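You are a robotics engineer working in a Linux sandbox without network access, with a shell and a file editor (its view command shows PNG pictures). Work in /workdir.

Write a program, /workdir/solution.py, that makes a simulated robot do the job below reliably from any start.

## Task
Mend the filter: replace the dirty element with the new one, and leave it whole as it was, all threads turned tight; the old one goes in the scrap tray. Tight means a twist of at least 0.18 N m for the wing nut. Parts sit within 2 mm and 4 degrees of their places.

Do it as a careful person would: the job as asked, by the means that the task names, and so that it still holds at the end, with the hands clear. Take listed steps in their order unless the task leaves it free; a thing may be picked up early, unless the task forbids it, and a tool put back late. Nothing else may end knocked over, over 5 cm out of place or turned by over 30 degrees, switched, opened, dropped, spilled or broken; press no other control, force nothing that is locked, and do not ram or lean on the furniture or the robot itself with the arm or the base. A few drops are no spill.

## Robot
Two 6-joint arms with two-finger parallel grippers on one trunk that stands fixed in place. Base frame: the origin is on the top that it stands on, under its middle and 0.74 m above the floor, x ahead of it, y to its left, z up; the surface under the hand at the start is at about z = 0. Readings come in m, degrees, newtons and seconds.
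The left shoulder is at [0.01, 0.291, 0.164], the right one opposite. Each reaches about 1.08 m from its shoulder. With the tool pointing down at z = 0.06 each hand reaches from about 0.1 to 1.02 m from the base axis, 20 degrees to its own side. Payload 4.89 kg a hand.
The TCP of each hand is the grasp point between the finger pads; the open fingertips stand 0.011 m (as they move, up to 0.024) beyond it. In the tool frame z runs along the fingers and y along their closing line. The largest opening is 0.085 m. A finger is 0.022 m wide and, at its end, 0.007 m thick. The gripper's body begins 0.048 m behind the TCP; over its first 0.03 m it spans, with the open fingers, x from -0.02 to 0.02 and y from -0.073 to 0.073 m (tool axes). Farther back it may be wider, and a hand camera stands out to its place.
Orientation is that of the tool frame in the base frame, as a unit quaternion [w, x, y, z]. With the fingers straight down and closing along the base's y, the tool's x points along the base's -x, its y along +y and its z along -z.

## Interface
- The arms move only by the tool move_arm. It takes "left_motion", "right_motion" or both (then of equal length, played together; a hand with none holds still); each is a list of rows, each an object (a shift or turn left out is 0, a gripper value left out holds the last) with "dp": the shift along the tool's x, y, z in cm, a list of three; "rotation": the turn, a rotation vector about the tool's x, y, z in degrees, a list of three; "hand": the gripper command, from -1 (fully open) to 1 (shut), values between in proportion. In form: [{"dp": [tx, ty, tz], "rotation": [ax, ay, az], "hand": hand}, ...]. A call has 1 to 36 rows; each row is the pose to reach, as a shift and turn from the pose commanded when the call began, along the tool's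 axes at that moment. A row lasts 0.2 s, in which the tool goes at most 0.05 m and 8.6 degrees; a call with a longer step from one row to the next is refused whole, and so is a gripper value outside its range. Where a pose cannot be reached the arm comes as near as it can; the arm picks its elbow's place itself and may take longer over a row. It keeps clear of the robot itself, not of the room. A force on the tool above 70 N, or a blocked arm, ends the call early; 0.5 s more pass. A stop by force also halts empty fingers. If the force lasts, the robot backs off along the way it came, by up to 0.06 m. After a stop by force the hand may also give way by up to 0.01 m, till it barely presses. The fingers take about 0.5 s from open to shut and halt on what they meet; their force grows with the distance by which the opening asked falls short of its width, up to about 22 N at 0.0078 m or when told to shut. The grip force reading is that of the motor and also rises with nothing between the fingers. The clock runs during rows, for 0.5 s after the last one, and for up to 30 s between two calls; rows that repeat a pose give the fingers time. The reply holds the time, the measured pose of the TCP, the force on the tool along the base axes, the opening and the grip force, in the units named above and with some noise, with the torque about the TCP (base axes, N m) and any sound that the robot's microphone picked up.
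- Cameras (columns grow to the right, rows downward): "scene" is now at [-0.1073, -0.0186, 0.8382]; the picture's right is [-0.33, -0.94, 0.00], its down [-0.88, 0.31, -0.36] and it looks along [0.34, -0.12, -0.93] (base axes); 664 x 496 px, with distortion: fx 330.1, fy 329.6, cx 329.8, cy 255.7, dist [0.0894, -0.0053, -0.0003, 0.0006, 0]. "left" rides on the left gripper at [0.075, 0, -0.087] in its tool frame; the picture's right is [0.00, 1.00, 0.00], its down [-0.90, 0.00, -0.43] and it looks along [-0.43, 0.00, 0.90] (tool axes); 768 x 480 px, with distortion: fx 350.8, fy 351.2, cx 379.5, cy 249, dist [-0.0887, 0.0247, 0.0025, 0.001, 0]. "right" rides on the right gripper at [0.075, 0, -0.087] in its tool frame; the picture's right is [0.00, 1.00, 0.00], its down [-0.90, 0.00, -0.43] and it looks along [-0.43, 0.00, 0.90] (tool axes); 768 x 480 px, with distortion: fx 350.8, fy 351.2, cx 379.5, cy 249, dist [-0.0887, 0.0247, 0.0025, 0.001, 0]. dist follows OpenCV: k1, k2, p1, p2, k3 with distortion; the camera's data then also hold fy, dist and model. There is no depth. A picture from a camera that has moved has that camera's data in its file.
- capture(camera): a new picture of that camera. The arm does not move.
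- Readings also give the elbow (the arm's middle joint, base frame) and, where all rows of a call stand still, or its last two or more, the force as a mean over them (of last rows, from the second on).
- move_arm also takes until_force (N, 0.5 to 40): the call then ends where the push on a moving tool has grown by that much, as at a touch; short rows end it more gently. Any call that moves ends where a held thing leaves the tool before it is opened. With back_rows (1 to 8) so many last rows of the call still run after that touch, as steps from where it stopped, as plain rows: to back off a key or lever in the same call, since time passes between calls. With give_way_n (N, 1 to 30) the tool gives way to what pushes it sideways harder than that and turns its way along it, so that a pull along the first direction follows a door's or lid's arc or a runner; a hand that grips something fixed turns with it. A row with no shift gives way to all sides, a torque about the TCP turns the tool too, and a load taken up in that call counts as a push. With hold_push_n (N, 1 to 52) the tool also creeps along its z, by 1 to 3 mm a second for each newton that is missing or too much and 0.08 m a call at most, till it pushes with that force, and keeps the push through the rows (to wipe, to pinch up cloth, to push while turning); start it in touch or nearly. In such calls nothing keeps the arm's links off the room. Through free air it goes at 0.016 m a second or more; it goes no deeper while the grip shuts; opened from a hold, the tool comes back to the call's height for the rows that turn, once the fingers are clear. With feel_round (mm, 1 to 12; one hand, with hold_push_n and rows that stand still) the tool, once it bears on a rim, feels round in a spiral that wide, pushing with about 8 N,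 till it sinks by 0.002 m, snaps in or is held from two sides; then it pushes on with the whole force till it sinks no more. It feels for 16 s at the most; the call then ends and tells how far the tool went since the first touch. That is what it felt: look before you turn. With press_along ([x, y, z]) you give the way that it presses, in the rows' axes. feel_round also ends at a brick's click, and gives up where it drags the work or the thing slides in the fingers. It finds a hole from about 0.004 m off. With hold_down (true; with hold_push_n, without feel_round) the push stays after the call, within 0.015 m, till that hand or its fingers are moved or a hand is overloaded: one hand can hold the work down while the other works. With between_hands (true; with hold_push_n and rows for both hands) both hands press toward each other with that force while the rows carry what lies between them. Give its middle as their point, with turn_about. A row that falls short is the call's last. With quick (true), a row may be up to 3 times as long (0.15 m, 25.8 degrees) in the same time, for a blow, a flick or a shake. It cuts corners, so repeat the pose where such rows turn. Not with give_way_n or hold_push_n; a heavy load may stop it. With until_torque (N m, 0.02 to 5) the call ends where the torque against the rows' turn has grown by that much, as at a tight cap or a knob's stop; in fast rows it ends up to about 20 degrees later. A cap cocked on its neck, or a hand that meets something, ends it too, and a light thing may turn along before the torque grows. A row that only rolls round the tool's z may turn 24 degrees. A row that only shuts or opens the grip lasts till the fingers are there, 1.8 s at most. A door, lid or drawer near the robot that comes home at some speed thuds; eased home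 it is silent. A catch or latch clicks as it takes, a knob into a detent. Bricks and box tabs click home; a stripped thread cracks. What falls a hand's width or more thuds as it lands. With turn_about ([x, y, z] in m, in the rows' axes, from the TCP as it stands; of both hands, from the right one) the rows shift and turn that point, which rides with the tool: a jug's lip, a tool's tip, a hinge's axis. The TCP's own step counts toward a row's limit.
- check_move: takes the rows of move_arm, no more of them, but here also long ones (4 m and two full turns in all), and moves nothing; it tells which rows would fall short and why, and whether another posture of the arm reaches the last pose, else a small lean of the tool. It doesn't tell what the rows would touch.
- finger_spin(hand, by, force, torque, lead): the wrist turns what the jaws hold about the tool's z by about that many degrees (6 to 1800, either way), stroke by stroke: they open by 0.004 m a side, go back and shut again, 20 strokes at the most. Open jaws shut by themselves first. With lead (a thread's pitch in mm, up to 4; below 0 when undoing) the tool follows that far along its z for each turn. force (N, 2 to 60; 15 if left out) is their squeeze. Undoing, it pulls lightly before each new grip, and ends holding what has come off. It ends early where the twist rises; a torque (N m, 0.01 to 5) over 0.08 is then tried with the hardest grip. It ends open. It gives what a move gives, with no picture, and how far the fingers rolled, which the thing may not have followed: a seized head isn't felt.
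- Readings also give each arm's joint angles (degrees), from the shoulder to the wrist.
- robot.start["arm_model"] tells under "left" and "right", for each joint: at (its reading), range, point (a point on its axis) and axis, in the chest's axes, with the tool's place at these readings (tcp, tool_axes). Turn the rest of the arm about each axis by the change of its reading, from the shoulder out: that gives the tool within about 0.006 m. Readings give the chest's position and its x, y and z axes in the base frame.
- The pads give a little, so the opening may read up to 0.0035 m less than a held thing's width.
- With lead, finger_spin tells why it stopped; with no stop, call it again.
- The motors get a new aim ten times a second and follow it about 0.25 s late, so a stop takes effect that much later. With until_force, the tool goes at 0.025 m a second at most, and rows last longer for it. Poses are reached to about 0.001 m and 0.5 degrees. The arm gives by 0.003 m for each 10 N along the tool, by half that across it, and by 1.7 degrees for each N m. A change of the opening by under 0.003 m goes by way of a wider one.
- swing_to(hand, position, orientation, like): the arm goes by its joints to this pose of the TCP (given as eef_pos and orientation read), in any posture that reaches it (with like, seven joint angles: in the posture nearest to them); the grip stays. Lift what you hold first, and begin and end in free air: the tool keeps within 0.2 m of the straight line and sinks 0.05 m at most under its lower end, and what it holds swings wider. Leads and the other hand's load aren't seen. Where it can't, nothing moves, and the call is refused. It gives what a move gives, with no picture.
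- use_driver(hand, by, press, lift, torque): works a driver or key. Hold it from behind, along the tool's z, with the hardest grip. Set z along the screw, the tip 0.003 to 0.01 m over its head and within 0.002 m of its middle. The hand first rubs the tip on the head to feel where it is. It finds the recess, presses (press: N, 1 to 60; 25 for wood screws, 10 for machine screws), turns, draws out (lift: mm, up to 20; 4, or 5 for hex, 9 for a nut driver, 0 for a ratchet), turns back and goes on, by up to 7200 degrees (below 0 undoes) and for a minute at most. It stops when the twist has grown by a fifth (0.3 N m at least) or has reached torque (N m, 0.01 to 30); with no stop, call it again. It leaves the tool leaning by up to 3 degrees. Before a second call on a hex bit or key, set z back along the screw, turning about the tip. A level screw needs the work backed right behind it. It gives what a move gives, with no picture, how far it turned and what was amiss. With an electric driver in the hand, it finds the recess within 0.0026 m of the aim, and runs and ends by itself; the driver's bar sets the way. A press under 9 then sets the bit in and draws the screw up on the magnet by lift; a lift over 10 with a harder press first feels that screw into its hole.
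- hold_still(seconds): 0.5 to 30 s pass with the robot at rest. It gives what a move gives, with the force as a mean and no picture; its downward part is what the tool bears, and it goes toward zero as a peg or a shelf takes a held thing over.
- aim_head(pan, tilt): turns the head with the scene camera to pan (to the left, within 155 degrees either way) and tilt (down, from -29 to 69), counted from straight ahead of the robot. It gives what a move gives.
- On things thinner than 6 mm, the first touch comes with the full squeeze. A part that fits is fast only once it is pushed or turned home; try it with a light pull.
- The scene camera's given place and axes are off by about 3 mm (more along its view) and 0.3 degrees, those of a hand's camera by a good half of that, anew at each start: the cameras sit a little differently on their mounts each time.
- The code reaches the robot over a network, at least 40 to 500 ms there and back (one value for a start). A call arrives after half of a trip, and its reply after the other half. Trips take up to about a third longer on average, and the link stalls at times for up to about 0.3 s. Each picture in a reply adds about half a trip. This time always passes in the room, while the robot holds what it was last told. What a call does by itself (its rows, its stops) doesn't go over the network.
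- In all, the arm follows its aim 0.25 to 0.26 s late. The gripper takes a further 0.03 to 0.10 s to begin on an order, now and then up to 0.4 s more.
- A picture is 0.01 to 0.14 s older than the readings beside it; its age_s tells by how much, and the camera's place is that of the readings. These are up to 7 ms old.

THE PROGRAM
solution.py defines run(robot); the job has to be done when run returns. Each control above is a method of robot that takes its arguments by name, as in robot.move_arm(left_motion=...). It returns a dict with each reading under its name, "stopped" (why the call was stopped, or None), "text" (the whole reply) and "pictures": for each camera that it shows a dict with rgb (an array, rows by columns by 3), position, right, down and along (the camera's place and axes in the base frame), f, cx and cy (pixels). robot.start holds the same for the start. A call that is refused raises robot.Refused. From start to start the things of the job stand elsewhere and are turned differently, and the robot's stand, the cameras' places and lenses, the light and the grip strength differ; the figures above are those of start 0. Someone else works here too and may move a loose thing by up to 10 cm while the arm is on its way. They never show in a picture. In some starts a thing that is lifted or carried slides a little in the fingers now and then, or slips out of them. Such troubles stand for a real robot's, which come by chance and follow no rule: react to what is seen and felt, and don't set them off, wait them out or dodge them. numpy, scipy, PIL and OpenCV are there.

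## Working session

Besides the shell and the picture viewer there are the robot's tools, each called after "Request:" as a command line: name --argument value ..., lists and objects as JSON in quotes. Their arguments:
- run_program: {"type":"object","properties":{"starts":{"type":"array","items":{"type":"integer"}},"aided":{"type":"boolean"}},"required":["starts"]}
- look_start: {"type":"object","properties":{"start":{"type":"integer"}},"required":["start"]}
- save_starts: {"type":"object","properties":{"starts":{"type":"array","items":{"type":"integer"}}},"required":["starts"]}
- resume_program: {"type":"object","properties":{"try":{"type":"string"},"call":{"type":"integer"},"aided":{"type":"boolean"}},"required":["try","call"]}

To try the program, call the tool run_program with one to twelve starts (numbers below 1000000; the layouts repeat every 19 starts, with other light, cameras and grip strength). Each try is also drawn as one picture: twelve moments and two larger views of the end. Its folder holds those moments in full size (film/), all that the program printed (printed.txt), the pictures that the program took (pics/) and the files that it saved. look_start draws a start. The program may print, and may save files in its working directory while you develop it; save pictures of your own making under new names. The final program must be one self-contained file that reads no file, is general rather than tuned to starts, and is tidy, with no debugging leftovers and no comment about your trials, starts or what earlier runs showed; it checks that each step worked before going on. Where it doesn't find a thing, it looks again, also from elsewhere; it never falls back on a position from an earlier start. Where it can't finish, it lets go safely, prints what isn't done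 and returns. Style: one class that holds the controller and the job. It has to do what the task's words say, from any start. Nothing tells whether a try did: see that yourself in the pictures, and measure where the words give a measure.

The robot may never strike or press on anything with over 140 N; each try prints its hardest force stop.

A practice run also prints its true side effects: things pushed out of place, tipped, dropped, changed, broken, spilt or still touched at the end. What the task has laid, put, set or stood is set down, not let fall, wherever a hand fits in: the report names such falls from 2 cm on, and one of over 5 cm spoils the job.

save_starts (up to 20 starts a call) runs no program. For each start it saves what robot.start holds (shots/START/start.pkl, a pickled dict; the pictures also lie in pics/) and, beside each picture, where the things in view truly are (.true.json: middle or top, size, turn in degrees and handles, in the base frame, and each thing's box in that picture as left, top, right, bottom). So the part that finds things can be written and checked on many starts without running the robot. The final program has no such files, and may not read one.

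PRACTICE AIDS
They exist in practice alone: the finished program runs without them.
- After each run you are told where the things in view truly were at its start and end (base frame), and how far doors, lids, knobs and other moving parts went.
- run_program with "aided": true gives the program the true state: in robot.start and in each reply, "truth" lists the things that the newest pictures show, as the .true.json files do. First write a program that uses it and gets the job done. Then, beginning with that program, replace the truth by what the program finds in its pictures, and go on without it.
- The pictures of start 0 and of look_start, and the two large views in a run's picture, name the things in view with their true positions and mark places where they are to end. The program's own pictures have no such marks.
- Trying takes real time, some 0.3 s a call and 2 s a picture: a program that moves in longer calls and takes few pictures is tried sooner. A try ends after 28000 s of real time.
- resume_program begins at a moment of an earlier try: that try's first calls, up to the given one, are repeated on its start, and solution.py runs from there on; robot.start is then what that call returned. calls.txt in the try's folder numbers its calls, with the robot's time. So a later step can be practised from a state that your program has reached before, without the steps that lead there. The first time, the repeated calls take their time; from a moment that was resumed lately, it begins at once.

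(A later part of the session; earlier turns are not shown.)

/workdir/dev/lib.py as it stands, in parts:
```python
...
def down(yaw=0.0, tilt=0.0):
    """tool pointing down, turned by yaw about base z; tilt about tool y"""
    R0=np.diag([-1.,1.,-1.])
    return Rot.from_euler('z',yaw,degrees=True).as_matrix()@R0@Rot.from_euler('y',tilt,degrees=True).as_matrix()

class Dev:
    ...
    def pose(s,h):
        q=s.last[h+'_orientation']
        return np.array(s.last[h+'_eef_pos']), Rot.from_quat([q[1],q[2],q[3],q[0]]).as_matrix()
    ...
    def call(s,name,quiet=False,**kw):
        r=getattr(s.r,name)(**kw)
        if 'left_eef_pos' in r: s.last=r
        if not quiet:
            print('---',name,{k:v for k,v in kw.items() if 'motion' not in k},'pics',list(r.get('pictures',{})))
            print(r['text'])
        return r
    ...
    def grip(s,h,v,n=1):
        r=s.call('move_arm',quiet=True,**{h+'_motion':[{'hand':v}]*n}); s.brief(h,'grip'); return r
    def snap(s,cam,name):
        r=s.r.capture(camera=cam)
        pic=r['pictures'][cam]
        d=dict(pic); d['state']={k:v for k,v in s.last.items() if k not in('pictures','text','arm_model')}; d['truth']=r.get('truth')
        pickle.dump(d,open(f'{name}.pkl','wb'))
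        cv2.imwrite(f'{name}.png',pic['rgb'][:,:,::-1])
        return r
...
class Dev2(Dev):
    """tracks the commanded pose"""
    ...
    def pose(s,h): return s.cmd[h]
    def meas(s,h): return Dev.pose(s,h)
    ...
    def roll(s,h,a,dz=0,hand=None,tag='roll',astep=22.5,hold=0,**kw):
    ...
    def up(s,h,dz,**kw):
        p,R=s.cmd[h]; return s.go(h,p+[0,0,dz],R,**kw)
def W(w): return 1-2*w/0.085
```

Request:
resume_program --try "runs/005_start1" --call 179 --aided true

```text
start 1: the program ran to its end; ended at 365 s after 79 calls; force stops 0; side effects: none; picture: runs/006_start1/film.png
truly, at the start (base frame, m): new element middle [0.31, 0.202, 0.023], turned 136.0 degrees; filter bowl middle [0.185, 0.1, 0.06], turned -90.0 degrees; wing nut middle [0.185, 0.1, 0.101], turned -90.0 degrees; scrap tray top [0.186, -0.133, 0.004], turned -53.0 degrees; leaflet middle [0.491, 0.103, 0.133], turned -87.0 degrees
truly, at the end (base frame, m): filter bowl middle [0.185, 0.101, 0.06], turned -90.0 degrees; wing nut middle [0.185, 0.1, 0.101], turned -115.0 degrees; dirty element middle [0.187, -0.133, 0.027], turned -90.0 degrees; scrap tray top [0.186, -0.133, 0.004], turned -53.0 degrees; scrap tray middle [0.186, -0.133, 0.013], turned -53.0 degrees; leaflet middle [0.491, 0.103, 0.133], turned -87.0 degrees
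] T[-0.05, 0.03, 0.06] w0.0041 ff21.3 j6 151.1  
grip     t345.4 p[0.1849, 0.0992, 0.1253] e[-0.1, -0.8, 4.2] er[0.1, 0.2, 0.8] F[-0.08, -0.01, -0.1] T[-0.03, 0.04, 0.03] w0.0556 ff0.1 j6 151.1  
roll     t347.5 p[0.1849, 0.0995, 0.1219] e[-0.1, -0.5, 0.8] er[0.0, 0.3, 0.6] F[-0.1, 0.7, 0.6] T[0.01, 0.0, 0.02] w0.0556 ff0.1 j6 -28.9  
grip     t348.7 p[0.1849, 0.1, 0.1255] e[-0.1, 0.0, 4.4] er[0.1, 0.4, 0.6] F[-0.45, -1.11, 5.76] T[0.01, 0.0, 0.0] w0.004 ff21.7 j6 -28.9  
roll     t349.6 p[0.1849, 0.0999, 0.1254] e[-0.1, -0.1, 4.9] er[0.5, -0.2, 170.0] F[-0.2, -0.7, -0.3] T[-0.01, -0.02, -0.03] w0.004 ff20.2 j6 -18.2 stopped in row 3 (right hand): the torque grew by the amount asked; the commanded pose is now the measured one [('stopped in row 3 (right hand)', 'the torque grew by the amount asked; the commanded pose is now the measured one')]
   TRUE z [('wing nut', [0.185, 0.1, 0.101], -100.0, 0, [0.09, 0.112])]
roll     t351.3 p[0.1849, 0.0999, 0.1254] e[0.0, 0.0, 0.0] er[0.0, -0.0, -0.2] F[-0.04, -0.24, 0.14] T[-0.02, -0.01, 0.09] w0.004 ff20.5 j6 -16.0  
roll     t352.9 p[0.1849, 0.1, 0.1254] e[0.0, 0.1, 0.0] er[0.0, -0.0, 0.0] F[0.01, -0.1, -0.01] T[0.05, -0.05, 0.11] w0.004 ff20.3 j6 -14.2  
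roll     t354.4 p[0.1849, 0.1, 0.1254] e[0.0, 0.1, 0.0] er[0.0, -0.0, 0.1] F[0.01, -0.24, 0.24] T[0.03, -0.02, 0.1] w0.004 ff20.9 j6 -12.3  
roll     t356.0 p[0.1849, 0.1, 0.1254] e[0.0, 0.1, 0.0] er[-0.0, -0.2, -0.0] F[0.21, -0.05, -0.14] T[0.02, -0.02, 0.14] w0.004 ff20.2 j6 -10.2  
roll     t357.6 p[0.1848, 0.1, 0.1254] e[-0.1, 0.1, 0.0] er[-0.0, -0.2, 0.3] F[0.13, 0.14, -0.11] T[0.01, 0.01, 0.18] w0.0045 ff20.8 j6 -8.4  
roll     t359.1 p[0.1848, 0.1, 0.1254] e[-0.1, 0.1, 0.0] er[0.0, -0.2, 0.3] F[0.23, 0.0, 0.03] T[-0.01, 0.01, 0.22] w0.0045 ff20.8 j6 -6.4  
roll     t360.7 p[0.1848, 0.1, 0.1254] e[-0.1, 0.1, 0.0] er[0.0, -0.2, 0.1] F[0.15, -0.19, 0.53] T[0.05, -0.02, 0.26] w0.0045 ff21.1 j6 -4.2  
roll     t362.2 p[0.1848, 0.1, 0.1254] e[-0.1, 0.1, 0.0] er[0.0, -0.2, 0.4] F[0.0, 0.03, 0.02] T[-0.07, 0.02, 0.26] w0.0045 ff20.9 j6 -2.6  
   TRUE z2 [('wing nut', [0.185, 0.1, 0.101], -115.0, 0, [0.09, 0.112])]
grip     t363.5 p[0.1848, 0.1, 0.1254] e[-0.1, 0.1, 0.0] er[0.0, -0.2, -0.3] F[0.17, -0.03, 0.12] T[-0.01, 0.0, 0.0] w0.0547 ff0.0 j6 -1.9  
go       t364.5 p[0.1847, 0.1001, 0.177] e[-0.2, 0.2, 1.6] er[0.2, -0.2, -0.3] F[0.1, -0.1, 0.2] T[0.01, 0.02, -0.01] w0.0547 ff0.0 j6 -1.9  
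   TRUE z3 [('wing nut', [0.185, 0.1, 0.101], -115.0, 0, [0.09, 0.112])]
```

```bash
cd /workdir; R=$(ls -d runs/* | tail -1); cut -c1-170 $R/printed.txt | (head -32; echo ...)
```

```text
go       t229.9 p[0.1852, 0.1003, 0.1424] e[0.2, 0.3, 0.4] er[-0.1, 0.4, 0.2] F[0.0, -0.16, -0.27] T[-0.02, 0.04, 0.01] w0.018 ff23.7 j6 -28.4  
touch    t232.9 p[0.1852, 0.0997, 0.13] e[0.2, -0.3, 0.0] er[-0.1, 0.4, 0.2] F[-0.5, 0.1, 0.0] T[-0.04, 0.0, 0.01] w0.018 ff23.6 j6 -28.4  
   TRUE a [('wing nut', [0.185, 0.099, 0.113], 90.0, 1, [0.101, 0.124])]
         t234.1 p[0.1852, 0.0997, 0.1301] e[0.2, -0.3, 0.1] er[-0.1, 0.4, 0.2] F[0.06, 0.04, -0.22] T[0.0, -0.03, -0.05] w0.018 ff24.2 j6 -28.4  
roll     t237.4 p[0.185, 0.1, 0.129] e[0.0, 0.0, 0.4] er[-0.2, 0.4, 0.5] F[0.17, 0.24, -0.13] T[0.0, -0.02, -0.01] w0.018 ff23.4 j6 151.3  
pull     t238.8 p[0.1853, 0.1001, 0.1312] e[0.3, 0.1, 0.6] er[-0.2, 0.4, 0.5] F[-0.06, 0.23, 0.06] T[-0.01, -0.01, 0.03] w0.018 ff24.0 j6 151.3  
   TRUE t0 [('wing nut', [0.185, 0.1, 0.114], -89.0, 1, [0.102, 0.125])]
go       t239.7 p[0.1851, 0.0997, 0.1289] e[0.1, -0.3, 0.3] er[-0.2, 0.4, 0.5] F[1.2, -0.6, -0.8] T[0.0, -0.01, 0.05] w0.018 ff23.8 j6 151.3  
grip     t240.7 p[0.1851, 0.0997, 0.129] e[0.1, -0.3, 0.4] er[-0.2, 0.4, 0.5] F[-0.09, -0.08, -0.07] T[-0.03, 0.01, 0.01] w0.0554 ff0.1 j6 151.3  
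roll     t242.8 p[0.1847, 0.0993, 0.129] e[-0.3, -0.7, 0.4] er[0.0, 0.2, 0.6] F[0.3, -0.1, 0.2] T[0.0, 0.01, -0.03] w0.0554 ff0.1 j6 -28.8  
grip     t244.0 p[0.185, 0.0998, 0.133] e[0.0, -0.2, 4.4] er[0.2, 0.1, 0.5] F[-0.6, -1.72, 6.94] T[-0.01, -0.01, 0.01] w0.0043 ff20.5 j6 -28.6  
roll     t247.3 p[0.185, 0.1002, 0.1324] e[0.0, 0.2, 4.4] er[-0.2, 0.0, 0.6] F[-2.2, -3.34, 9.31] T[-0.1, 0.05, 0.01] w0.0043 ff20.3 j6 151.3  
pull     t248.7 p[0.185, 0.1002, 0.1325] e[0.0, 0.2, 2.5] er[-0.2, 0.0, 0.6] F[-1.34, -2.23, 4.78] T[-0.04, 0.01, 0.02] w0.0043 ff21.0 j6 151.3  
   TRUE t1 [('wing nut', [0.185, 0.1, 0.108], 91.0, 0, [0.097, 0.119])]
go       t249.6 p[0.185, 0.1002, 0.1324] e[0.0, 0.2, 4.4] er[-0.2, 0.0, 0.6] F[-1.3, -4.1, 9.8] T[-0.09, 0.04, 0.03] w0.0043 ff20.9 j6 151.3  
grip     t251.2 p[0.1851, 0.1002, 0.1324] e[0.1, 0.2, 4.4] er[-0.2, 0.0, 0.6] F[0.15, 0.06, 0.09] T[0.0, -0.03, -0.01] w0.0557 ff0.1 j6 151.3  
roll     t253.3 p[0.1848, 0.0999, 0.128] e[-0.2, -0.1, 0.0] er[0.2, 0.6, 0.6] F[0.1, 0.8, -0.5] T[0.01, 0.01, 0.02] w0.0557 ff0.0 j6 -28.9  
grip     t254.5 p[0.1853, 0.1002, 0.1326] e[0.3, 0.2, 4.6] er[0.4, 0.4, 0.6] F[-0.66, -1.46, 6.4] T[-0.05, 0.0, 0.01] w0.0042 ff20.3 j6 -28.9  
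roll     t257.9 p[0.1851, 0.0994, 0.1318] e[0.1, -0.6, 4.5] er[0.1, 0.1, 0.3] F[-1.79, -3.4, 9.55] T[-0.1, 0.04, 0.04] w0.0042 ff20.7 j6 151.6  
pull     t259.2 p[0.185, 0.0994, 0.1318] e[0.0, -0.6, 2.5] er[0.0, 0.2, 0.3] F[-0.82, -2.13, 4.55] T[-0.06, 0.02, 0.03] w0.0042 ff20.6 j6 151.6  
   TRUE t2 [('wing nut', [0.185, 0.1, 0.107], -90.0, 0, [0.096, 0.119])]
go       t260.1 p[0.1851, 0.0994, 0.1318] e[0.1, -0.6, 4.5] er[0.1, 0.1, 0.3] F[-1.7, -2.6, 10.0] T[-0.06, 0.05, 0.04] w0.0042 ff20.3 j6 151.6  
grip     t261.5 p[0.185, 0.0994, 0.1317] e[0.0, -0.6, 4.4] er[0.1, 0.1, 0.3] F[-0.03, -0.18, -0.05] T[0.01, 0.02, -0.02] w0.0554 ff0.0 j6 151.5  
roll     t263.8 p[0.1847, 0.0993, 0.1282] e[-0.3, -0.7, 0.9] er[0.0, 0.2, 0.5] F[-0.6, 0.1, -0.5] T[-0.01, 0.02, 0.0] w0.0554 ff0.0 j6 -28.6  
grip     t265.1 p[0.185, 0.0996, 0.1317] e[0.0, -0.4, 4.4] er[0.2, -0.0, 0.5] F[-0.17, -0.59, 4.22] T[-0.04, 0.02, -0.05] w0.0041 ff20.4 j6 -28.6  
roll     t268.5 p[0.1852, 0.1001, 0.1308] e[0.2, 0.1, 4.1] er[0.1, 0.1, 0.3] F[-1.29, 0.48, 9.26] T[0.07, 0.04, 0.06] w0.0041 ff20.8 j6 151.5  
grip     t270.1 p[0.1851, 0.1001, 0.1307] e[0.1, 0.1, 4.0] er[0.1, 0.1, 0.3] F[-0.24, -0.11, -0.08] T[0.04, -0.01, 0.0] w0.0553 ff0.0 j6 151.5  
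roll     t272.2 p[0.1849, 0.1001, 0.127] e[-0.1, 0.1, 0.3] er[0.0, 0.2, 0.5] F[0.5, 0.1, 0.0] T[0.04, 0.0, 0.0] w0.0553 ff0.0 j6 -28.6  
grip     t273.4 p[0.1849, 0.1004, 0.1311] e[-0.1, 0.4, 4.4] er[0.2, 0.1, 0.5] F[-0.74, -0.6, 6.17] T[0.0, 0.05, -0.01] w0.004 ff20.6 j6 -28.6  
roll     t276.7 p[0.1849, 0.0995, 0.1304] e[-0.1, -0.5, 4.3] er[0.1, 0.2, 0.6] F[-1.02, -2.7, 7.53] T[-0.03, 0.01, 0.07] w0.004 ff20.7 j6 151.2  
grip     t278.3 p[0.1849, 0.0995, 0.1304] e[-0.1, -0.5, 4.3] er[0.0, 0.3, 0.6] F[0.1, 0.06, 0.25] T[-0.01, -0.01, -0.01] w0.0554 ff0.0 j6 151.2  
roll     t280.5 p[0.1846, 0.0997, 0.1268] e[-0.4, -0.3, 0.7] er[0.1, 0.4, 0.4] F[0.0, 0.3, -0.4] T[0.0, -0.02, 0.01] w0.0554 ff0.1 j6 -28.6  
...
```

```bash
cd /workdir; cat > dev/e6.py <<'E'
def run(robot):
    d=Dev2(robot); h='right'
    know={}
    def upd(r):
        for o in r.get('truth',[]):
            if 'centre' in o or o['name'] not in know: know[o['name']]=o
    def C(n): o=know[n]; return np.array(o.get('centre',o.get('top')))
    upd(robot.start)
    P=lambda xy,z:[xy[0],xy[1],z]
    def T(name,n=None,cam=h):
        r=d.snap(cam,name); upd(r); p,R=d.meas(h)
        print('   TRUE',name,'tcp',p.tolist(),[(o['name'],o['centre'],o['yaw'],o['tilt']) for o in r['truth'] if 'centre' in o and (n is None or o['name'] in n)])
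    def go(p,yaw=0,**kw):
        r=d.go(h,p,down(yaw),**kw)
        if 'until_force' not in kw and not r['stopped']:
            pm,Rm=d.meas(h); pc,Rc=d.cmd[h]
            d.cmd[h]=(pc+0.3*(pm-pc), Rot.from_rotvec(0.3*Rot.from_matrix(Rm@Rc.T).as_rotvec()).as_matrix()@Rc)
        return r
    for hh in('left','right'):
        p,R=d.pose(hh); r=d.go(hh,[p[0],p[1],0.40])
    d.go('left',[0.40,0.80,0.40],down(40)); d.go('left',[0.0,0.98,0.40],down(95)); d.go('left',[-0.38,0.75,0.40],down(150))
    print(d.last['left_elbow'],d.last['left_joint angles'])
    go([0.52,-0.32,0.40])
    d.call('aim_head',quiet=True,pan=0,tilt=66); T('s0',cam='scene')
    c=C('filter bowl')[:2]
    go(P(c,0.40)); go(P(c+[0.03,0],0.25)); T('o0')
    for i,(y,z) in enumerate([(0,0.19),(80,0.14),(170,0.14),(90,0.19),(0,0.14),(-90,0.14)]):
        go(P(c,z),y); T('k%d'%i,['filter bowl'])
    go(P(c,0.14),-90,hand=W(0.055))
    z=0.1275
    for k in range(16):
        rows=d.rows(h,P(c,z),down(-90)); 
        go(P(c,z),-90)
        d.grip(h,1)
        d.roll(h,-180,dz=-0.000625)
        if k>=12:
            d.up(h,0.0015,hold=3,tag='pull')
            if d.last[h+'_mean force'][2]>-1.0: break
            d.up(h,-0.0015)
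        z+=0.000625
        d.grip(h,W(0.055))
        d.roll(h,180)
    # free places
    L=know['leaflet']; a=np.radians(L['yaw']); u=np.array([np.cos(a),np.sin(a)]); n=np.array([-u[1],u[0]])
    def box(q,cc,u,hx,hy):
        v=q-cc[:2]; x=abs(v@u)-hx; y=abs(v@np.array([-u[1],u[0]]))-hy
        return np.hypot(max(x,0),max(y,0))
    def free(extra):
        best=None; t=np.radians(know['scrap tray']['yaw'])
        for x in np.arange(0.15,0.36,0.01):
            for y in np.arange(-0.2,0.3,0.01):
                q=np.array([x,y])
                cl=min([box(q,C('leaflet'),u,0.21,0.097),box(q,c+[0.015,0],np.array([1,0]),0.05,0.06),box(q,C('scrap tray'),np.array([np.cos(t),np.sin(t)]),0.065,0.055),np.linalg.norm(q-C('new element')[:2])-0.035]+[np.linalg.norm(q-e)-0.035 for e in extra])
                s=min(cl,0.065)-0.05*np.linalg.norm(q-c)
                if best is None or s>best[0]: best=(s,q,cl)
        print('free',best); return best[1]
    def near(name,tag,z=0.15,yaw=0):
        for k in range(3):
            q=C(name); go(P(q,z),yaw); T(tag+'_%d'%k)
            if np.linalg.norm(C(name)[:2]-q[:2])<0.003: break
            print('MOVED',name,q,C(name))
        return C(name)[:2]
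    def ok(w):
        if abs(d.last[h+'_gripper_width']-w)>0.003: print('LOST',w); print(d.last['text']); T('lost'); T('lost_s',cam='scene'); raise StopIteration
    try:
        go(P(c,0.15),90); T('n_up',['wing nut']); ok(0.004)
        ns=free([]); go(P(ns,0.15)); go(P(ns,0.047)); T('n_low',['wing nut']); ok(0.004)
        go(P(ns,0.030),until_force=3,step=0.003,tag='touch'); d.grip(h,W(0.05)); go(P(ns,0.07),hand=-1); T('n_set')
        go(P(ns,0.15)); go(P(c,0.15)); go(P(c,0.08)); T('b_pre',['filter bowl']); d.grip(h,1); T('b_grip',['filter bowl'])
        go(P(c,0.165)); T('b_up'); ok(0.058)
        bs=free([C('wing nut')[:2]]); go(P(bs,0.165)); go(P(bs,0.06)); T('b_low',['filter bowl']); ok(0.058)
        go(P(bs,0.040),until_force=4,step=0.003,tag='touch'); d.grip(h,-1); go(P(bs,0.15)); T('b_set')
        go(P(c,0.15)); T('d_hov'); go(P(c,0.075)); d.grip(h,1); T('d_grip',['dirty element']); go(P(c,0.155)); T('d_up',['dirty element']); ok(0.045)
        tr=near('scrap tray','d_tray',0.155); ok(0.045); go(P(tr,0.055)); T('d_low'); go(P(tr,0.03),until_force=4,step=0.003,tag='touch')
        d.grip(h,W(0.06)); go(P(tr,0.15)); T('d_set')
        go(P(c,0.15),hand=-1); T('bare')
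        ye=60 if C('new element')[0]<0.15 else 0
        e=near('new element','e_hov',yaw=ye); go(P(e,0.04),ye); T('e_pre',['new element']); d.grip(h,1); T('e_grip',['new element'])
        go(P(e,0.155),ye); go(P(c,0.155)); T('e_up',['new element']); ok(0.045)
        go(P(c,0.066),until_force=5,tag='ins'); T('e_in',['new element']); d.grip(h,-1); go(P(c,0.15)); T('e_set',['new element'])
        bs=near('filter bowl','b_hov'); go(P(bs,0.05)); T('b_pre2',['filter bowl']); d.grip(h,1); T('b_grip2',['filter bowl'])
        go(P(bs,0.165)); go(P(c,0.165)); T('b_up2',['filter bowl']); ok(0.058)
        go(P(c,0.072),until_force=5,tag='ins'); T('b_in',['filter bowl']); d.grip(h,-1); go(P(c,0.15)); T('b_set2',['filter bowl'])
        ns=near('wing nut','n_hov'); y=(know['wing nut']['yaw']+90)%180-90
        go(P(ns,0.07),y); T('n_hov2',['wing nut']); go(P(ns,0.0375),y,hand=W(0.05)); T('n_pre',['wing nut']); d.grip(h,1); T('n_grip',['wing nut'])
        go(P(ns,0.15),y); go(P(c,0.15),90); T('n_up2',['wing nut']); ok(0.004)
        go(P(c,0.143),90); go(P(c,0.128),90,until_force=3,step=0.002,tag='touch'); T('n_in',['wing nut'])
        d.roll(h,180,dz=0.0015,hold=2); d.up(h,0.002,hold=3,tag='pull'); T('n_t',['wing nut'])
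        d.grip(h,W(0.055)); go(P(c,0.2),-90)
    except StopIteration: pass
E
cat dev/lib.py dev/e6.py > solution.py
```

```text
(no output)
```

Request:
run_program --starts '[0,2,3,4,7,9,10,12,13,14,15,16]' --aided true

```text
start 0: the program ran to its end; ended at 238 s after 154 calls; force stops 0; side effects: none; picture: runs/007_start0/film.png
truly, at the start (base frame, m): new element middle [0.136, 0.101, 0.023], turned 9.0 degrees; filter bowl middle [0.185, 0.0, 0.06], turned -90.0 degrees; wing nut middle [0.185, 0.0, 0.101], turned -90.0 degrees; scrap tray top [0.109, -0.164, 0.004], turned -56.0 degrees; leaflet middle [0.42, 0.047, 0.133], turned -107.0 degrees
truly, at the end (base frame, m): new element middle [0.185, 0.0, 0.059], turned -50.0 degrees; filter bowl middle [0.16, 0.222, 0.029], turned 171.0 degrees; wing nut middle [0.24, 0.13, 0.011], turned 0.0 degrees; dirty element middle [0.112, -0.164, 0.027], turned -90.0 degrees; scrap tray top [0.109, -0.164, 0.004], turned -56.0 degrees; leaflet middle [0.42, 0.047, 0.133], turned -107.0 degrees; scrap tray middle [0.109, -0.164, 0.013], turned -56.0 degrees
 ff0.1 j6 68.4  
   TRUE b_pre2 tcp [0.1599, 0.2004, 0.0501] [('filter bowl', [0.159, 0.201, 0.03], -95.0, 0)]
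grip     t232.8 p[0.1598, 0.2002, 0.0504] e[0.5, -0.6, 0.4] er[0.0, 0.2, 0.1] F[-0.21, 0.1, 0.15] T[0.04, -0.01, 0.01] w0.0575 ff22.3 j6 68.4  
   TRUE b_grip2 tcp [0.1598, 0.2002, 0.0504] [('filter bowl', [0.159, 0.2, 0.03], -95.0, 0)]
go       t234.7 p[0.1597, 0.2001, 0.1652] e[0.7, -0.9, 0.2] er[0.0, 0.2, 0.1] F[-0.3, 0.3, 0.3] T[-0.03, 0.02, 0.0] w0.0575 ff0.0 j6 68.4  [('heard', 'thud')]
go       t235.9 p[0.1623, 0.1831, 0.1649] e[-22.7, 183.1, -0.1] er[-0.1, 0.2, 0.0] F[-0.3, 0.0, -0.4] T[-0.05, 0.01, 0.0] w0.0 ff18.2 j6 67.6 stopped in row 2 (right hand): the held thing left the tool; the commanded pose is now the measured one [('stopped in row 2 (right hand)', 'the held thing left the tool; the commanded pose is now the measured one')]
   TRUE b_up2 tcp [0.1623, 0.1831, 0.1649] [('filter bowl', [0.16, 0.222, 0.029], 171.0, 90)]
LOST 0.058
t: 235.9
left_eef_pos: [-0.3791, 0.75, 0.3978]
left_orientation: [0.001, 0.966, -0.26, 0.0]
left_ft_force: [0.4, -0.6, 0.7]
left_ft_torque: [0.0, 0.03, -0.01]
left_gripper_width: 0.085
left_finger_force: 0.2
left_joint angles: [-157.1, 6.0, 0.0, 76.2, 82.2, 90.1, -7.3]
left_elbow: [0.0224, 0.4428, 0.5862]
right_eef_pos: [0.1623, 0.1831, 0.1649]
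right_orientation: [-0.002, 0.0, 1.0, -0.001]
right_ft_force: [-0.3, 0.0, -0.4]
right_ft_torque: [-0.05, 0.01, 0.0]
right_gripper_width: 0.0
right_finger_force: 18.2
right_joint angles: [67.7, 19.1, 0.0, 94.8, 113.8, 89.9, 67.6]
right_elbow: [0.1065, -0.2876, 0.5629]
right joints allow a turn about the tool's z of: [100.0, -240.0]
chest position: [0.0, -0.0001, 0.164]
chest axes: [[1.0, 0.0, 0.0], [0.0, 1.0, 0.0], [0.0, 0.0, 1.0]]
head pan, tilt: [-0.1, 66.1]
stopped in row 2 (right hand): the held thing left the tool; the commanded pose is now the measured one
   TRUE lost tcp [0.1623, 0.1831, 0.1649] [('new element', [0.185, 0.0, 0.059], -50.0, 0), ('filter bowl', [0.16, 0.222, 0.029], 171.0, 90), ('wing nut', [0.24, 0.13, 0.011], 0.0, 0), ('leaflet', [0.42, 0.047, 0.133], -107.0, 0), ('scrap tray', [0.109, -0.164, 0.013], -56.0, 0)]
   TRUE lost_s tcp [0.1623, 0.1831, 0.1649] [('new element', [0.185, 0.0, 0.059], -50.0, 0), ('filter bowl', [0.16, 0.222, 0.029], 171.0, 90), ('wing nut', [0.24, 0.13, 0.011], 0.0, 0), ('dirty element', [0.112, -0.164, 0.027], -90.0, 0), ('leaflet', [0.42, 0.047, 0.133], -107.0, 0), ('scrap tray', [0.109, -0.164, 0.013], -56.0, 0)]

start 2: the program ran to its end; ended at 268 s after 176 calls; force stops 0; side effects: none; picture: runs/007_start2/film.png
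truly, at the start (base frame, m): new element middle [0.159, 0.215, 0.023], turned 64.0 degrees; filter bowl middle [0.235, 0.05, 0.06], turned -90.0 degrees; wing nut middle [0.235, 0.05, 0.101], turned -90.0 degrees; scrap tray top [0.202, -0.136, 0.004], turned -83.0 degrees; leaflet middle [0.516, -0.054, 0.133], turned -97.0 degrees
truly, at the end (base frame, m): filter bowl middle [0.235, 0.05, 0.06], turned -95.0 degrees; wing nut middle [0.235, 0.05, 0.109], turned -90.0 degrees; dirty element middle [0.204, -0.134, 0.027], turned -90.0 degrees; scrap tray top [0.202, -0.136, 0.004], turned -83.0 degrees; scrap tray middle [0.202, -0.136, 0.013], turned -83.0 degrees; leaflet middle [0.516, -0.054, 0.133], turned -97.0 degrees
-97.0, 0), ('scrap tray', [0.202, -0.136, 0.013], -83.0, 0)]
go       t247.3 p[0.2605, 0.1799, 0.0711] e[-0.5, -0.1, 1.1] er[-0.1, 0.0, -0.1] F[-0.1, 0.1, -0.3] T[-0.04, 0.02, 0.03] w0.0855 ff0.1 j6 59.4  
   TRUE n_hov2 tcp [0.2605, 0.1799, 0.0711] [('wing nut', [0.261, 0.18, 0.011], 0.0, 0)]
go       t249.4 p[0.26, 0.1787, 0.0374] e[-1.0, -1.3, -0.1] er[0.0, -0.1, 0.3] F[-0.3, 1.1, -0.5] T[0.01, -0.01, -0.04] w0.05 ff0.1 j6 58.9  
   TRUE n_pre tcp [0.26, 0.1787, 0.0374] [('wing nut', [0.261, 0.18, 0.011], 0.0, 0)]
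grip     t251.3 p[0.2601, 0.1787, 0.0374] e[-0.6, -0.9, -0.1] er[0.0, -0.1, 0.2] F[0.05, -0.11, -0.15] T[0.03, -0.01, 0.05] w0.004 ff30.2 j6 58.9  
   TRUE n_grip tcp [0.2601, 0.1787, 0.0374] [('wing nut', [0.261, 0.179, 0.011], 0.0, 0)]
go       t253.2 p[0.2608, 0.1777, 0.1507] e[-0.2, -2.3, 0.7] er[-0.1, 0.0, 0.3] F[0.1, 0.1, -0.6] T[0.01, 0.03, -0.01] w0.004 ff30.5 j6 58.8  
go       t256.4 p[0.2352, 0.0509, 0.1488] e[0.2, 0.9, -1.2] er[0.0, 0.0, 0.0] F[1.1, 0.3, 0.1] T[0.0, 0.03, 0.02] w0.004 ff30.6 j6 -35.8  
   TRUE n_up2 tcp [0.2352, 0.0509, 0.1488] [('wing nut', [0.235, 0.052, 0.123], 90.0, 0)]
go       t257.9 p[0.2349, 0.051, 0.1421] e[-0.1, 1.0, -0.9] er[-0.2, 0.0, -0.1] F[-0.7, 0.7, 0.4] T[0.05, 0.02, -0.01] w0.004 ff30.1 j6 -35.7  
touch    t259.8 p[0.2344, 0.05, 0.1366] e[-0.6, 0.0, 8.6] er[-0.2, 0.0, -0.2] F[0.7, -1.3, 0.4] T[-0.05, -0.05, 0.0] w0.004 ff30.6 j6 -35.7 stopped in row 5 (right hand): the force on the tool changed by as much as was asked; the commanded pose now lies on the row's line, as far along as the tool got [('stopped in row 5 (right hand)', "the force on the tool changed by as much as was asked; the commanded pose now lies on the row's line, as far along as the tool got")]
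   TRUE n_in tcp [0.2344, 0.05, 0.1366] [('wing nut', [0.235, 0.05, 0.111], 90.0, 2)]
roll     t263.1 p[0.2348, 0.0504, 0.1348] e[0.4, 0.4, -0.3] er[0.0, -0.0, -0.0] F[3.3, 0.09, -0.31] T[0.0, -0.1, 0.02] w0.004 ff30.9 j6 144.2  
pull     t264.7 p[0.2348, 0.0504, 0.1348] e[0.4, 0.4, -2.3] er[0.1, 0.1, -0.0] F[4.09, 1.38, -5.17] T[0.01, -0.1, 0.05] w0.004 ff31.0 j6 144.2  
   TRUE n_t tcp [0.2348, 0.0504, 0.1348] [('wing nut', [0.235, 0.05, 0.109], -90.0, 0)]
grip     t267.1 p[0.2348, 0.0504, 0.1347] e[0.4, 0.4, -2.4] er[0.1, 0.2, -0.0] F[0.06, 0.15, 0.02] T[0.01, 0.01, -0.01] w0.0554 ff0.1 j6 144.1  
go       t268.3 p[0.2359, 0.05, 0.1987] e[0.9, 0.0, -1.3] er[0.5, 0.2, -0.1] F[0.1, -0.8, -0.3] T[-0.01, 0.02, -0.01] w0.0554 ff0.0 j6 143.9

start 3: the program ran to its end; ended at 257 s after 176 calls; force stops 0; side effects: none; picture: runs/007_start3/film.png
truly, at the start (base frame, m): new element middle [0.217, 0.259, 0.023], turned 114.0 degrees; filter bowl middle [0.235, 0.1, 0.06], turned -90.0 degrees; wing nut middle [0.235, 0.1, 0.101], turned -90.0 degrees; scrap tray top [0.224, -0.038, 0.004], turned -74.0 degrees; leaflet middle [0.525, 0.072, 0.133], turned -86.0 degrees; scrap tray middle [0.224, -0.038, 0.013], turned -74.0 degrees
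truly, at the end (base frame, m): filter bowl middle [0.235, 0.099, 0.06], turned -93.0 degrees; wing nut middle [0.235, 0.1, 0.108], turned -90.0 degrees; dirty element middle [0.226, -0.038, 0.027], turned -94.0 degrees; scrap tray top [0.224, -0.038, 0.004], turned -74.0 degrees; scrap tray middle [0.224, -0.038, 0.013], turned -74.0 degrees; leaflet middle [0.525, 0.072, 0.133], turned -86.0 degrees
y', [0.224, -0.038, 0.013], -74.0, 0)]
go       t236.5 p[0.3315, 0.2195, 0.069] e[0.5, -2.5, -1.0] er[-0.1, 0.1, -0.3] F[-0.3, 0.1, 0.6] T[-0.01, 0.02, 0.01] w0.0852 ff0.2 j6 56.3  
   TRUE n_hov2 tcp [0.3315, 0.2195, 0.069] [('wing nut', [0.331, 0.222, 0.011], 0.0, 0)]
go       t237.9 p[0.3329, 0.2192, 0.0388] e[1.9, -2.8, 1.3] er[-0.1, 0.0, -0.3] F[0.0, -0.3, 0.8] T[0.0, 0.03, -0.01] w0.0505 ff0.0 j6 56.2  
   TRUE n_pre tcp [0.3329, 0.2192, 0.0388] [('wing nut', [0.331, 0.222, 0.011], 0.0, 0)]
grip     t239.7 p[0.3328, 0.2191, 0.0383] e[1.2, -2.1, 0.4] er[-0.1, 0.0, -0.2] F[-0.11, 0.41, -0.19] T[0.0, 0.05, -0.04] w0.0039 ff23.9 j6 56.2  
   TRUE n_grip tcp [0.3328, 0.2191, 0.0383] [('wing nut', [0.331, 0.219, 0.012], 0.0, 1)]
go       t241.7 p[0.3295, 0.2233, 0.1486] e[-1.5, 1.3, -1.4] er[0.1, -0.1, 0.1] F[0.4, -0.6, 0.0] T[0.03, -0.01, 0.0] w0.0039 ff23.1 j6 56.1  
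go       t245.0 p[0.2351, 0.1007, 0.1493] e[0.1, 0.7, -0.7] er[-0.2, 0.2, 0.0] F[0.2, -0.9, 0.8] T[-0.06, 0.02, -0.02] w0.0039 ff23.6 j6 -32.8  
   TRUE n_up2 tcp [0.2351, 0.1007, 0.1493] [('wing nut', [0.235, 0.099, 0.123], 90.0, 1)]
go       t246.4 p[0.2349, 0.0999, 0.1423] e[-0.1, -0.1, -0.7] er[0.2, 0.1, -0.2] F[0.2, 0.6, -0.6] T[0.02, 0.03, 0.03] w0.0039 ff23.5 j6 -32.8  
touch    t248.3 p[0.235, 0.1011, 0.1358] e[0.0, 1.1, 7.8] er[0.2, 0.1, 0.0] F[0.1, -0.2, -0.1] T[-0.01, -0.06, 0.04] w0.0039 ff22.8 j6 -32.8 stopped in row 6 (right hand): the force on the tool changed by as much as was asked; the commanded pose now lies on the row's line, as far along as the tool got [('stopped in row 6 (right hand)', "the force on the tool changed by as much as was asked; the commanded pose now lies on the row's line, as far along as the tool got")]
   TRUE n_in tcp [0.235, 0.1011, 0.1358] [('wing nut', [0.235, 0.1, 0.109], 90.0, 0)]
roll     t251.5 p[0.2351, 0.0989, 0.135] e[0.1, -2.2, 0.7] er[-0.5, -0.2, -0.2] F[-0.96, -6.77, 3.75] T[-0.23, 0.02, 0.03] w0.0039 ff24.0 j6 147.4  
pull     t253.1 p[0.2351, 0.0989, 0.135] e[0.1, -2.2, -1.3] er[-0.5, -0.2, -0.2] F[0.51, -5.63, -0.77] T[-0.15, 0.0, 0.06] w0.0039 ff23.2 j6 147.4  
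   TRUE n_t tcp [0.2351, 0.0989, 0.135] [('wing nut', [0.235, 0.1, 0.108], -90.0, 0)]
grip     t255.3 p[0.2351, 0.0989, 0.1349] e[0.1, -2.2, -1.4] er[-0.5, -0.2, -0.2] F[0.19, 0.19, -0.28] T[0.04, 0.02, -0.01] w0.0551 ff0.0 j6 147.4  
go       t256.5 p[0.2345, 0.1006, 0.2006] e[-0.5, 0.6, 0.6] er[-0.1, -0.1, -0.2] F[-0.3, 0.1, -0.2] T[0.0, -0.02, -0.05] w0.0551 ff0.1 j6 147.6

start 4: the program ran to its end; ended at 235 s after 176 calls; force stops 0; side effects: none; picture: runs/007_start4/film.png
truly, at the start (base frame, m): new element middle [0.091, 0.14, 0.023], turned 59.0 degrees; filter bowl middle [0.185, 0.1, 0.06], turned -90.0 degrees; wing nut middle [0.185, 0.1, 0.101], turned -90.0 degrees; scrap tray top [0.326, -0.099, 0.004], turned -80.0 degrees; leaflet middle [0.413, 0.223, 0.133], turned -103.0 degrees; scrap tray middle [0.326, -0.099, 0.013], turned -80.0 degrees
truly, at the end (base frame, m): filter bowl middle [0.186, 0.1, 0.06], turned -90.0 degrees; wing nut middle [0.185, 0.1, 0.108], turned -90.0 degrees; dirty element middle [0.326, -0.099, 0.027], turned -90.0 degrees; scrap tray top [0.326, -0.099, 0.004], turned -80.0 degrees; leaflet middle [0.413, 0.223, 0.133], turned -103.0 degrees; scrap tray middle [0.326, -0.099, 0.013], turned -80.0 degrees
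23, 0.133], -103.0, 0)]
go       t217.8 p[0.179, -0.0308, 0.0697] e[0.0, -0.8, -0.3] er[-0.2, 0.0, 0.5] F[0.8, -0.9, -0.3] T[0.03, -0.04, -0.01] w0.0851 ff0.0 j6 53.5  
   TRUE n_hov2 tcp [0.179, -0.0308, 0.0697] [('wing nut', [0.179, -0.03, 0.011], 0.0, 0)]
go       t219.4 p[0.1796, -0.0306, 0.0378] e[0.6, -0.6, 0.3] er[-0.1, -0.1, -0.1] F[-0.3, -0.7, -0.6] T[-0.03, 0.0, -0.01] w0.0498 ff0.3 j6 53.9  
   TRUE n_pre tcp [0.1796, -0.0306, 0.0378] [('wing nut', [0.179, -0.03, 0.011], 0.0, 0)]
grip     t220.9 p[0.1796, -0.0305, 0.0378] e[0.4, -0.3, 0.2] er[0.0, -0.1, -0.1] F[-0.08, -0.19, 0.14] T[0.01, -0.02, 0.02] w0.0041 ff32.4 j6 53.9  
   TRUE n_grip tcp [0.1796, -0.0305, 0.0378] [('wing nut', [0.179, -0.031, 0.011], 0.0, 1)]
go       t222.4 p[0.1808, -0.0315, 0.1505] e[1.8, -1.5, 0.5] er[-0.1, -0.1, -0.1] F[0.9, -0.1, -0.3] T[0.01, -0.03, 0.01] w0.0041 ff32.4 j6 53.7  
go       t225.5 p[0.1858, 0.1013, 0.1485] e[0.8, 1.3, -1.5] er[0.0, 0.0, -0.1] F[-0.5, 0.6, 0.2] T[0.02, 0.01, 0.03] w0.0041 ff31.9 j6 -28.0  
   TRUE n_up2 tcp [0.1858, 0.1013, 0.1485] [('wing nut', [0.186, 0.101, 0.122], 90.0, 1)]
go       t226.6 p[0.1847, 0.1005, 0.1424] e[-0.3, 0.5, -0.6] er[0.2, -0.0, -0.2] F[-0.3, -0.4, 0.0] T[0.03, 0.02, 0.02] w0.0041 ff32.3 j6 -27.8  
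touch    t228.3 p[0.185, 0.1005, 0.1353] e[0.0, 0.5, 7.3] er[0.2, -0.0, -0.2] F[-0.3, -0.4, -0.6] T[0.04, -0.01, 0.01] w0.0041 ff32.6 j6 -27.9 stopped in row 6 (right hand): the force on the tool changed by as much as was asked; the commanded pose now lies on the row's line, as far along as the tool got [('stopped in row 6 (right hand)', "the force on the tool changed by as much as was asked; the commanded pose now lies on the row's line, as far along as the tool got")]
   TRUE n_in tcp [0.185, 0.1005, 0.1353] [('wing nut', [0.185, 0.1, 0.109], 90.0, 0)]
roll     t231.2 p[0.1851, 0.0997, 0.1348] e[0.1, -0.8, 1.0] er[-0.2, 0.2, 0.3] F[-0.49, -0.67, 2.67] T[-0.06, -0.01, -0.01] w0.0041 ff32.6 j6 151.7  
pull     t232.9 p[0.1851, 0.0997, 0.1348] e[0.1, -0.8, -1.0] er[-0.2, 0.2, 0.5] F[0.18, 0.78, -2.67] T[-0.01, -0.01, 0.04] w0.0041 ff32.3 j6 151.6  
   TRUE n_t tcp [0.1851, 0.0997, 0.1348] [('wing nut', [0.185, 0.1, 0.108], -90.0, 0)]
grip     t234.2 p[0.1852, 0.0999, 0.1366] e[0.2, -0.6, 0.8] er[-0.2, 0.1, 0.5] F[-0.16, 0.12, -0.71] T[0.02, -0.03, 0.0] w0.0555 ff0.1 j6 151.6  
go       t235.2 p[0.1849, 0.1001, 0.2009] e[-0.1, 0.1, 0.9] er[-0.0, 0.2, 0.3] F[0.8, 0.5, -0.5] T[-0.01, -0.01, 0.01] w0.0555 ff0.1 j6 151.7

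start 7: the program ran to its end; ended at 252 s after 176 calls; force stops 0; side effects: none; picture: runs/007_start7/film.png
truly, at the start (base frame, m): new element middle [0.163, 0.23, 0.023], turned -46.0 degrees; filter bowl middle [0.235, 0.05, 0.06], turned -90.0 degrees; wing nut middle [0.235, 0.05, 0.101], turned -90.0 degrees; scrap tray top [0.206, -0.136, 0.004], turned -121.0 degrees; leaflet middle [0.5, 0.004, 0.133], turned -75.0 degrees; scrap tray middle [0.206, -0.136, 0.013], turned -121.0 degrees
truly, at the end (base frame, m): filter bowl middle [0.235, 0.05, 0.06], turned -90.0 degrees; wing nut middle [0.235, 0.05, 0.109], turned -91.0 degrees; dirty element middle [0.205, -0.137, 0.027], turned -94.0 degrees; scrap tray top [0.206, -0.136, 0.004], turned -121.0 degrees; scrap tray middle [0.206, -0.136, 0.013], turned -121.0 degrees; leaflet middle [0.5, 0.004, 0.133], turned -75.0 degrees
.5, 0.004, 0.133], -75.0, 0), ('scrap tray', [0.206, -0.136, 0.013], -121.0, 0)]
go       t232.9 p[0.249, 0.18, 0.0695] e[-1.0, 0.0, -0.5] er[-0.2, 0.0, 0.0] F[0.7, 0.3, 0.6] T[0.01, -0.02, 0.02] w0.085 ff0.1 j6 60.3  
   TRUE n_hov2 tcp [0.249, 0.18, 0.0695] [('wing nut', [0.25, 0.18, 0.011], 0.0, 0)]
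go       t234.2 p[0.2485, 0.1804, 0.0364] e[-1.5, 0.4, -1.1] er[-0.2, 0.0, 0.0] F[0.1, 0.9, 0.0] T[0.0, -0.03, -0.01] w0.0503 ff0.0 j6 60.3  
   TRUE n_pre tcp [0.2485, 0.1804, 0.0364] [('wing nut', [0.25, 0.18, 0.011], 0.0, 0)]
grip     t236.4 p[0.2485, 0.1803, 0.0366] e[-1.0, 0.2, -0.6] er[-0.0, 0.0, 0.0] F[0.2, 0.1, 0.06] T[-0.01, 0.0, 0.04] w0.0038 ff27.4 j6 60.3  
   TRUE n_grip tcp [0.2485, 0.1803, 0.0366] [('wing nut', [0.25, 0.18, 0.011], 0.0, 1)]
go       t238.1 p[0.2503, 0.1793, 0.1503] e[0.3, -0.7, 0.3] er[-0.1, 0.0, 0.0] F[0.5, 0.1, 0.3] T[-0.03, 0.05, -0.02] w0.0038 ff27.6 j6 60.1  
go       t241.2 p[0.2365, 0.05, 0.15] e[1.5, 0.0, 0.0] er[0.2, 0.2, -0.2] F[0.2, -0.4, -0.4] T[-0.01, 0.01, -0.01] w0.0038 ff27.1 j6 -36.1  
   TRUE n_up2 tcp [0.2365, 0.05, 0.15] [('wing nut', [0.236, 0.052, 0.122], 90.0, 3)]
go       t242.6 p[0.2357, 0.0491, 0.1425] e[0.7, -0.9, -0.5] er[0.1, 0.2, -0.2] F[-0.6, 0.0, 0.4] T[0.0, -0.02, 0.01] w0.0038 ff26.4 j6 -36.0  
touch    t244.1 p[0.2355, 0.05, 0.138] e[0.5, 0.0, 10.0] er[0.0, 0.3, -0.2] F[-0.9, -1.8, 0.2] T[-0.09, 0.05, 0.01] w0.0038 ff27.3 j6 -35.9 stopped in row 4 (right hand): the force on the tool changed by as much as was asked; the commanded pose now lies on the row's line, as far along as the tool got [('stopped in row 4 (right hand)', "the force on the tool changed by as much as was asked; the commanded pose now lies on the row's line, as far along as the tool got")]
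   TRUE n_in tcp [0.2355, 0.05, 0.138] [('wing nut', [0.235, 0.051, 0.11], 90.0, 5)]
roll     t247.2 p[0.2351, 0.0501, 0.1378] e[-0.4, 0.1, 1.3] er[-0.0, -0.3, 0.2] F[-0.27, -0.28, 2.7] T[-0.07, 0.02, 0.01] w0.0038 ff27.5 j6 144.1  
pull     t248.7 p[0.2353, 0.0501, 0.139] e[-0.2, 0.1, 0.5] er[0.0, -0.3, 0.3] F[-0.08, 0.21, -0.46] T[-0.03, -0.01, 0.0] w0.0038 ff26.9 j6 143.8  
   TRUE n_t tcp [0.2353, 0.0501, 0.139] [('wing nut', [0.236, 0.049, 0.111], -90.0, 5)]
grip     t250.3 p[0.2354, 0.0501, 0.139] e[-0.1, 0.1, 0.5] er[0.0, -0.3, 0.3] F[0.07, 0.2, -0.01] T[0.0, -0.02, 0.0] w0.0547 ff0.1 j6 143.8  
go       t251.4 p[0.2346, 0.05, 0.1995] e[-0.4, 0.0, -0.5] er[0.1, 0.1, 0.2] F[-0.7, 1.1, 0.1] T[0.0, 0.02, -0.02] w0.0547 ff0.0 j6 143.9

start 9: the program ran to its end; ended at 221 s after 176 calls; force stops 0; side effects: none; picture: runs/007_start9/film.png
truly, at the start (base frame, m): new element middle [0.339, 0.033, 0.023], turned 4.0 degrees; filter bowl middle [0.235, 0.0, 0.06], turned -90.0 degrees; wing nut middle [0.235, 0.0, 0.101], turned -90.0 degrees; scrap tray top [0.276, -0.129, 0.004], turned -78.0 degrees; leaflet middle [0.546, 0.029, 0.133], turned -76.0 degrees
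truly, at the end (base frame, m): filter bowl middle [0.236, 0.0, 0.06], turned -90.0 degrees; wing nut middle [0.235, 0.0, 0.108], turned -90.0 degrees; dirty element middle [0.278, -0.129, 0.027], turned -89.0 degrees; scrap tray top [0.276, -0.129, 0.004], turned -78.0 degrees; scrap tray middle [0.276, -0.129, 0.013], turned -78.0 degrees; leaflet middle [0.546, 0.029, 0.133], turned -76.0 degrees
], -78.0, 0), ('leaflet', [0.546, 0.029, 0.133], -76.0, 0)]
go       t204.6 p[0.2287, 0.1301, 0.0692] e[-0.3, 0.1, -0.8] er[0.0, 0.1, 0.2] F[-0.2, 0.2, 0.0] T[0.0, 0.01, -0.01] w0.0852 ff0.0 j6 59.3  
   TRUE n_hov2 tcp [0.2287, 0.1301, 0.0692] [('wing nut', [0.229, 0.13, 0.011], 0.0, 0)]
go       t206.1 p[0.2293, 0.1306, 0.0382] e[0.3, 0.6, 0.7] er[0.0, 0.0, 0.2] F[0.2, -0.3, 0.3] T[0.02, -0.01, 0.02] w0.0505 ff0.0 j6 59.3  
   TRUE n_pre tcp [0.2293, 0.1306, 0.0382] [('wing nut', [0.229, 0.13, 0.011], 0.0, 0)]
grip     t207.4 p[0.2293, 0.1306, 0.0383] e[0.2, 0.4, 0.6] er[-0.0, 0.1, 0.2] F[0.03, 0.28, 0.28] T[0.01, -0.03, 0.07] w0.0042 ff23.4 j6 59.3  
   TRUE n_grip tcp [0.2293, 0.1306, 0.0383] [('wing nut', [0.229, 0.131, 0.011], 0.0, 1)]
go       t208.8 p[0.2285, 0.1292, 0.1502] e[-0.5, -0.8, 0.2] er[0.0, 0.0, 0.1] F[0.4, -0.3, -0.3] T[-0.02, -0.03, -0.01] w0.0042 ff22.9 j6 59.3  
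go       t211.8 p[0.2352, 0.0001, 0.1497] e[0.2, 0.1, -0.3] er[0.2, -0.0, -0.5] F[-0.2, -0.6, 0.7] T[0.0, -0.01, 0.02] w0.0042 ff23.5 j6 -39.3  
   TRUE n_up2 tcp [0.2352, 0.0001, 0.1497] [('wing nut', [0.235, 0.0, 0.123], 89.0, 1)]
go       t212.7 p[0.2351, 0.0002, 0.1424] e[0.1, 0.2, -0.6] er[0.2, -0.0, 0.0] F[0.0, 0.6, 0.2] T[0.03, 0.01, -0.05] w0.0042 ff23.2 j6 -39.8  
touch    t214.3 p[0.2349, -0.0, 0.1357] e[-0.1, -0.0, 7.7] er[0.2, -0.0, 0.0] F[0.2, -0.9, 0.1] T[-0.01, -0.02, 0.01] w0.0042 ff23.5 j6 -39.8 stopped in row 5 (right hand): the force on the tool changed by as much as was asked; the commanded pose now lies on the row's line, as far along as the tool got [('stopped in row 5 (right hand)', "the force on the tool changed by as much as was asked; the commanded pose now lies on the row's line, as far along as the tool got")]
   TRUE n_in tcp [0.2349, -0.0, 0.1357] [('wing nut', [0.235, 0.0, 0.109], 90.0, 0)]
roll     t217.1 p[0.235, 0.0002, 0.1353] e[0.1, 0.2, 1.1] er[-0.3, 0.0, -0.2] F[-0.32, -0.56, 2.77] T[0.02, -0.01, 0.02] w0.0042 ff23.2 j6 140.4  
pull     t218.5 p[0.235, 0.0002, 0.1353] e[0.1, 0.2, -0.9] er[-0.3, -0.0, 0.2] F[0.47, 0.25, -2.56] T[0.03, 0.01, -0.01] w0.0042 ff23.7 j6 140.2  
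   TRUE n_t tcp [0.235, 0.0002, 0.1353] [('wing nut', [0.235, 0.0, 0.108], -90.0, 0)]
grip     t219.8 p[0.2351, 0.0001, 0.1361] e[0.2, 0.1, -0.1] er[-0.2, 0.1, 0.2] F[0.19, 0.09, -0.73] T[0.01, -0.01, 0.01] w0.0553 ff0.1 j6 140.2  
go       t221.0 p[0.2349, 0.0001, 0.2003] e[-0.1, 0.1, 0.3] er[-0.1, -0.1, 0.2] F[0.9, -0.3, 0.0] T[0.0, 0.04, 0.0] w0.0553 ff0.0 j6 140.2

start 10: the program ran to its end; ended at 167 s after 107 calls; force stops 0; side effects: none; picture: runs/007_start10/film.png
truly, at the start (base frame, m): new element middle [0.113, 0.194, 0.023], turned -175.0 degrees; filter bowl middle [0.235, 0.1, 0.06], turned -90.0 degrees; wing nut middle [0.235, 0.1, 0.101], turned -90.0 degrees; scrap tray top [0.203, -0.04, 0.004], turned -100.0 degrees; leaflet middle [0.411, 0.227, 0.133], turned -83.0 degrees; scrap tray middle [0.203, -0.04, 0.013], turned -100.0 degrees
truly, at the end (base frame, m): new element middle [0.113, 0.194, 0.023], turned -175.0 degrees; filter bowl middle [0.235, 0.105, 0.075], turned -90.0 degrees; wing nut middle [0.23, 0.23, 0.011], turned 0.0 degrees; dirty element middle [0.235, 0.101, 0.06], turned -90.0 degrees; scrap tray top [0.203, -0.04, 0.004], turned -100.0 degrees; scrap tray middle [0.203, -0.04, 0.013], turned -100.0 degrees; leaflet middle [0.411, 0.227, 0.133], turned -83.0 degrees
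802] e[-0.5, -0.1, 0.3] er[-0.4, -0.0, -0.2] F[-0.14, -0.16, 0.24] T[-0.01, 0.01, -0.02] w0.0579 ff36.9 j6 57.5  
   TRUE b_grip tcp [0.2344, 0.0998, 0.0802] [('filter bowl', [0.235, 0.1, 0.06], -90.0, 0)]
go       t165.9 p[0.235, 0.0999, 0.1654] e[0.0, -0.1, 0.4] er[-0.1, -0.1, -0.1] F[-0.3, 0.1, 0.3] T[0.04, -0.03, -0.01] w0.0001 ff29.5 j6 57.4 stopped in row 3 (right hand): the held thing left the tool; the commanded pose is now the measured one [('stopped in row 3 (right hand)', 'the held thing left the tool; the commanded pose is now the measured one')]
   TRUE b_up tcp [0.235, 0.0999, 0.1654] [('new element', [0.113, 0.194, 0.023], -175.0, 0), ('filter bowl', [0.235, 0.105, 0.075], -90.0, 16), ('wing nut', [0.23, 0.23, 0.011], 0.0, 0), ('dirty element', [0.235, 0.101, 0.06], -90.0, 5), ('scrap tray', [0.203, -0.04, 0.013], -100.0, 0), ('leaflet', [0.411, 0.227, 0.133], -83.0, 0)]
LOST 0.058
t: 165.9
left_eef_pos: [-0.3787, 0.7528, 0.3995]
left_orientation: [0.0, 0.965, -0.261, 0.001]
left_ft_force: [0.1, 0.0, -0.5]
left_ft_torque: [0.02, 0.0, -0.03]
left_gripper_width: 0.0853
left_finger_force: 0.0
left_joint angles: [-156.9, 6.3, 0.0, 75.6, 81.8, 90.0, -7.2]
left_elbow: [0.0192, 0.4409, 0.5876]
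right_eef_pos: [0.235, 0.0999, 0.1654]
right_orientation: [0.001, 0.001, 1.0, -0.001]
right_ft_force: [-0.3, 0.1, 0.3]
right_ft_torque: [0.04, -0.03, -0.01]
right_gripper_width: 0.0001
right_finger_force: 29.5
right_joint angles: [57.3, 11.0, 0.0, 105.3, 116.3, 90.1, 57.4]
right_elbow: [0.0993, -0.3461, 0.5806]
right joints allow a turn about the tool's z of: [110.0, -230.0]
chest position: [0.0, 0.0, 0.1642]
chest axes: [[1.0, 0.0, 0.0], [0.0, 1.0, 0.0], [0.0, 0.0, 1.0]]
head pan, tilt: [0.0, 66.1]
stopped in row 3 (right hand): the held thing left the tool; the commanded pose is now the measured one
   TRUE lost tcp [0.235, 0.0999, 0.1654] [('new element', [0.113, 0.194, 0.023], -175.0, 0), ('filter bowl', [0.235, 0.105, 0.075], -90.0, 16), ('wing nut', [0.23, 0.23, 0.011], 0.0, 0), ('dirty element', [0.235, 0.101, 0.06], -90.0, 5), ('scrap tray', [0.203, -0.04, 0.013], -100.0, 0), ('leaflet', [0.411, 0.227, 0.133], -83.0, 0)]
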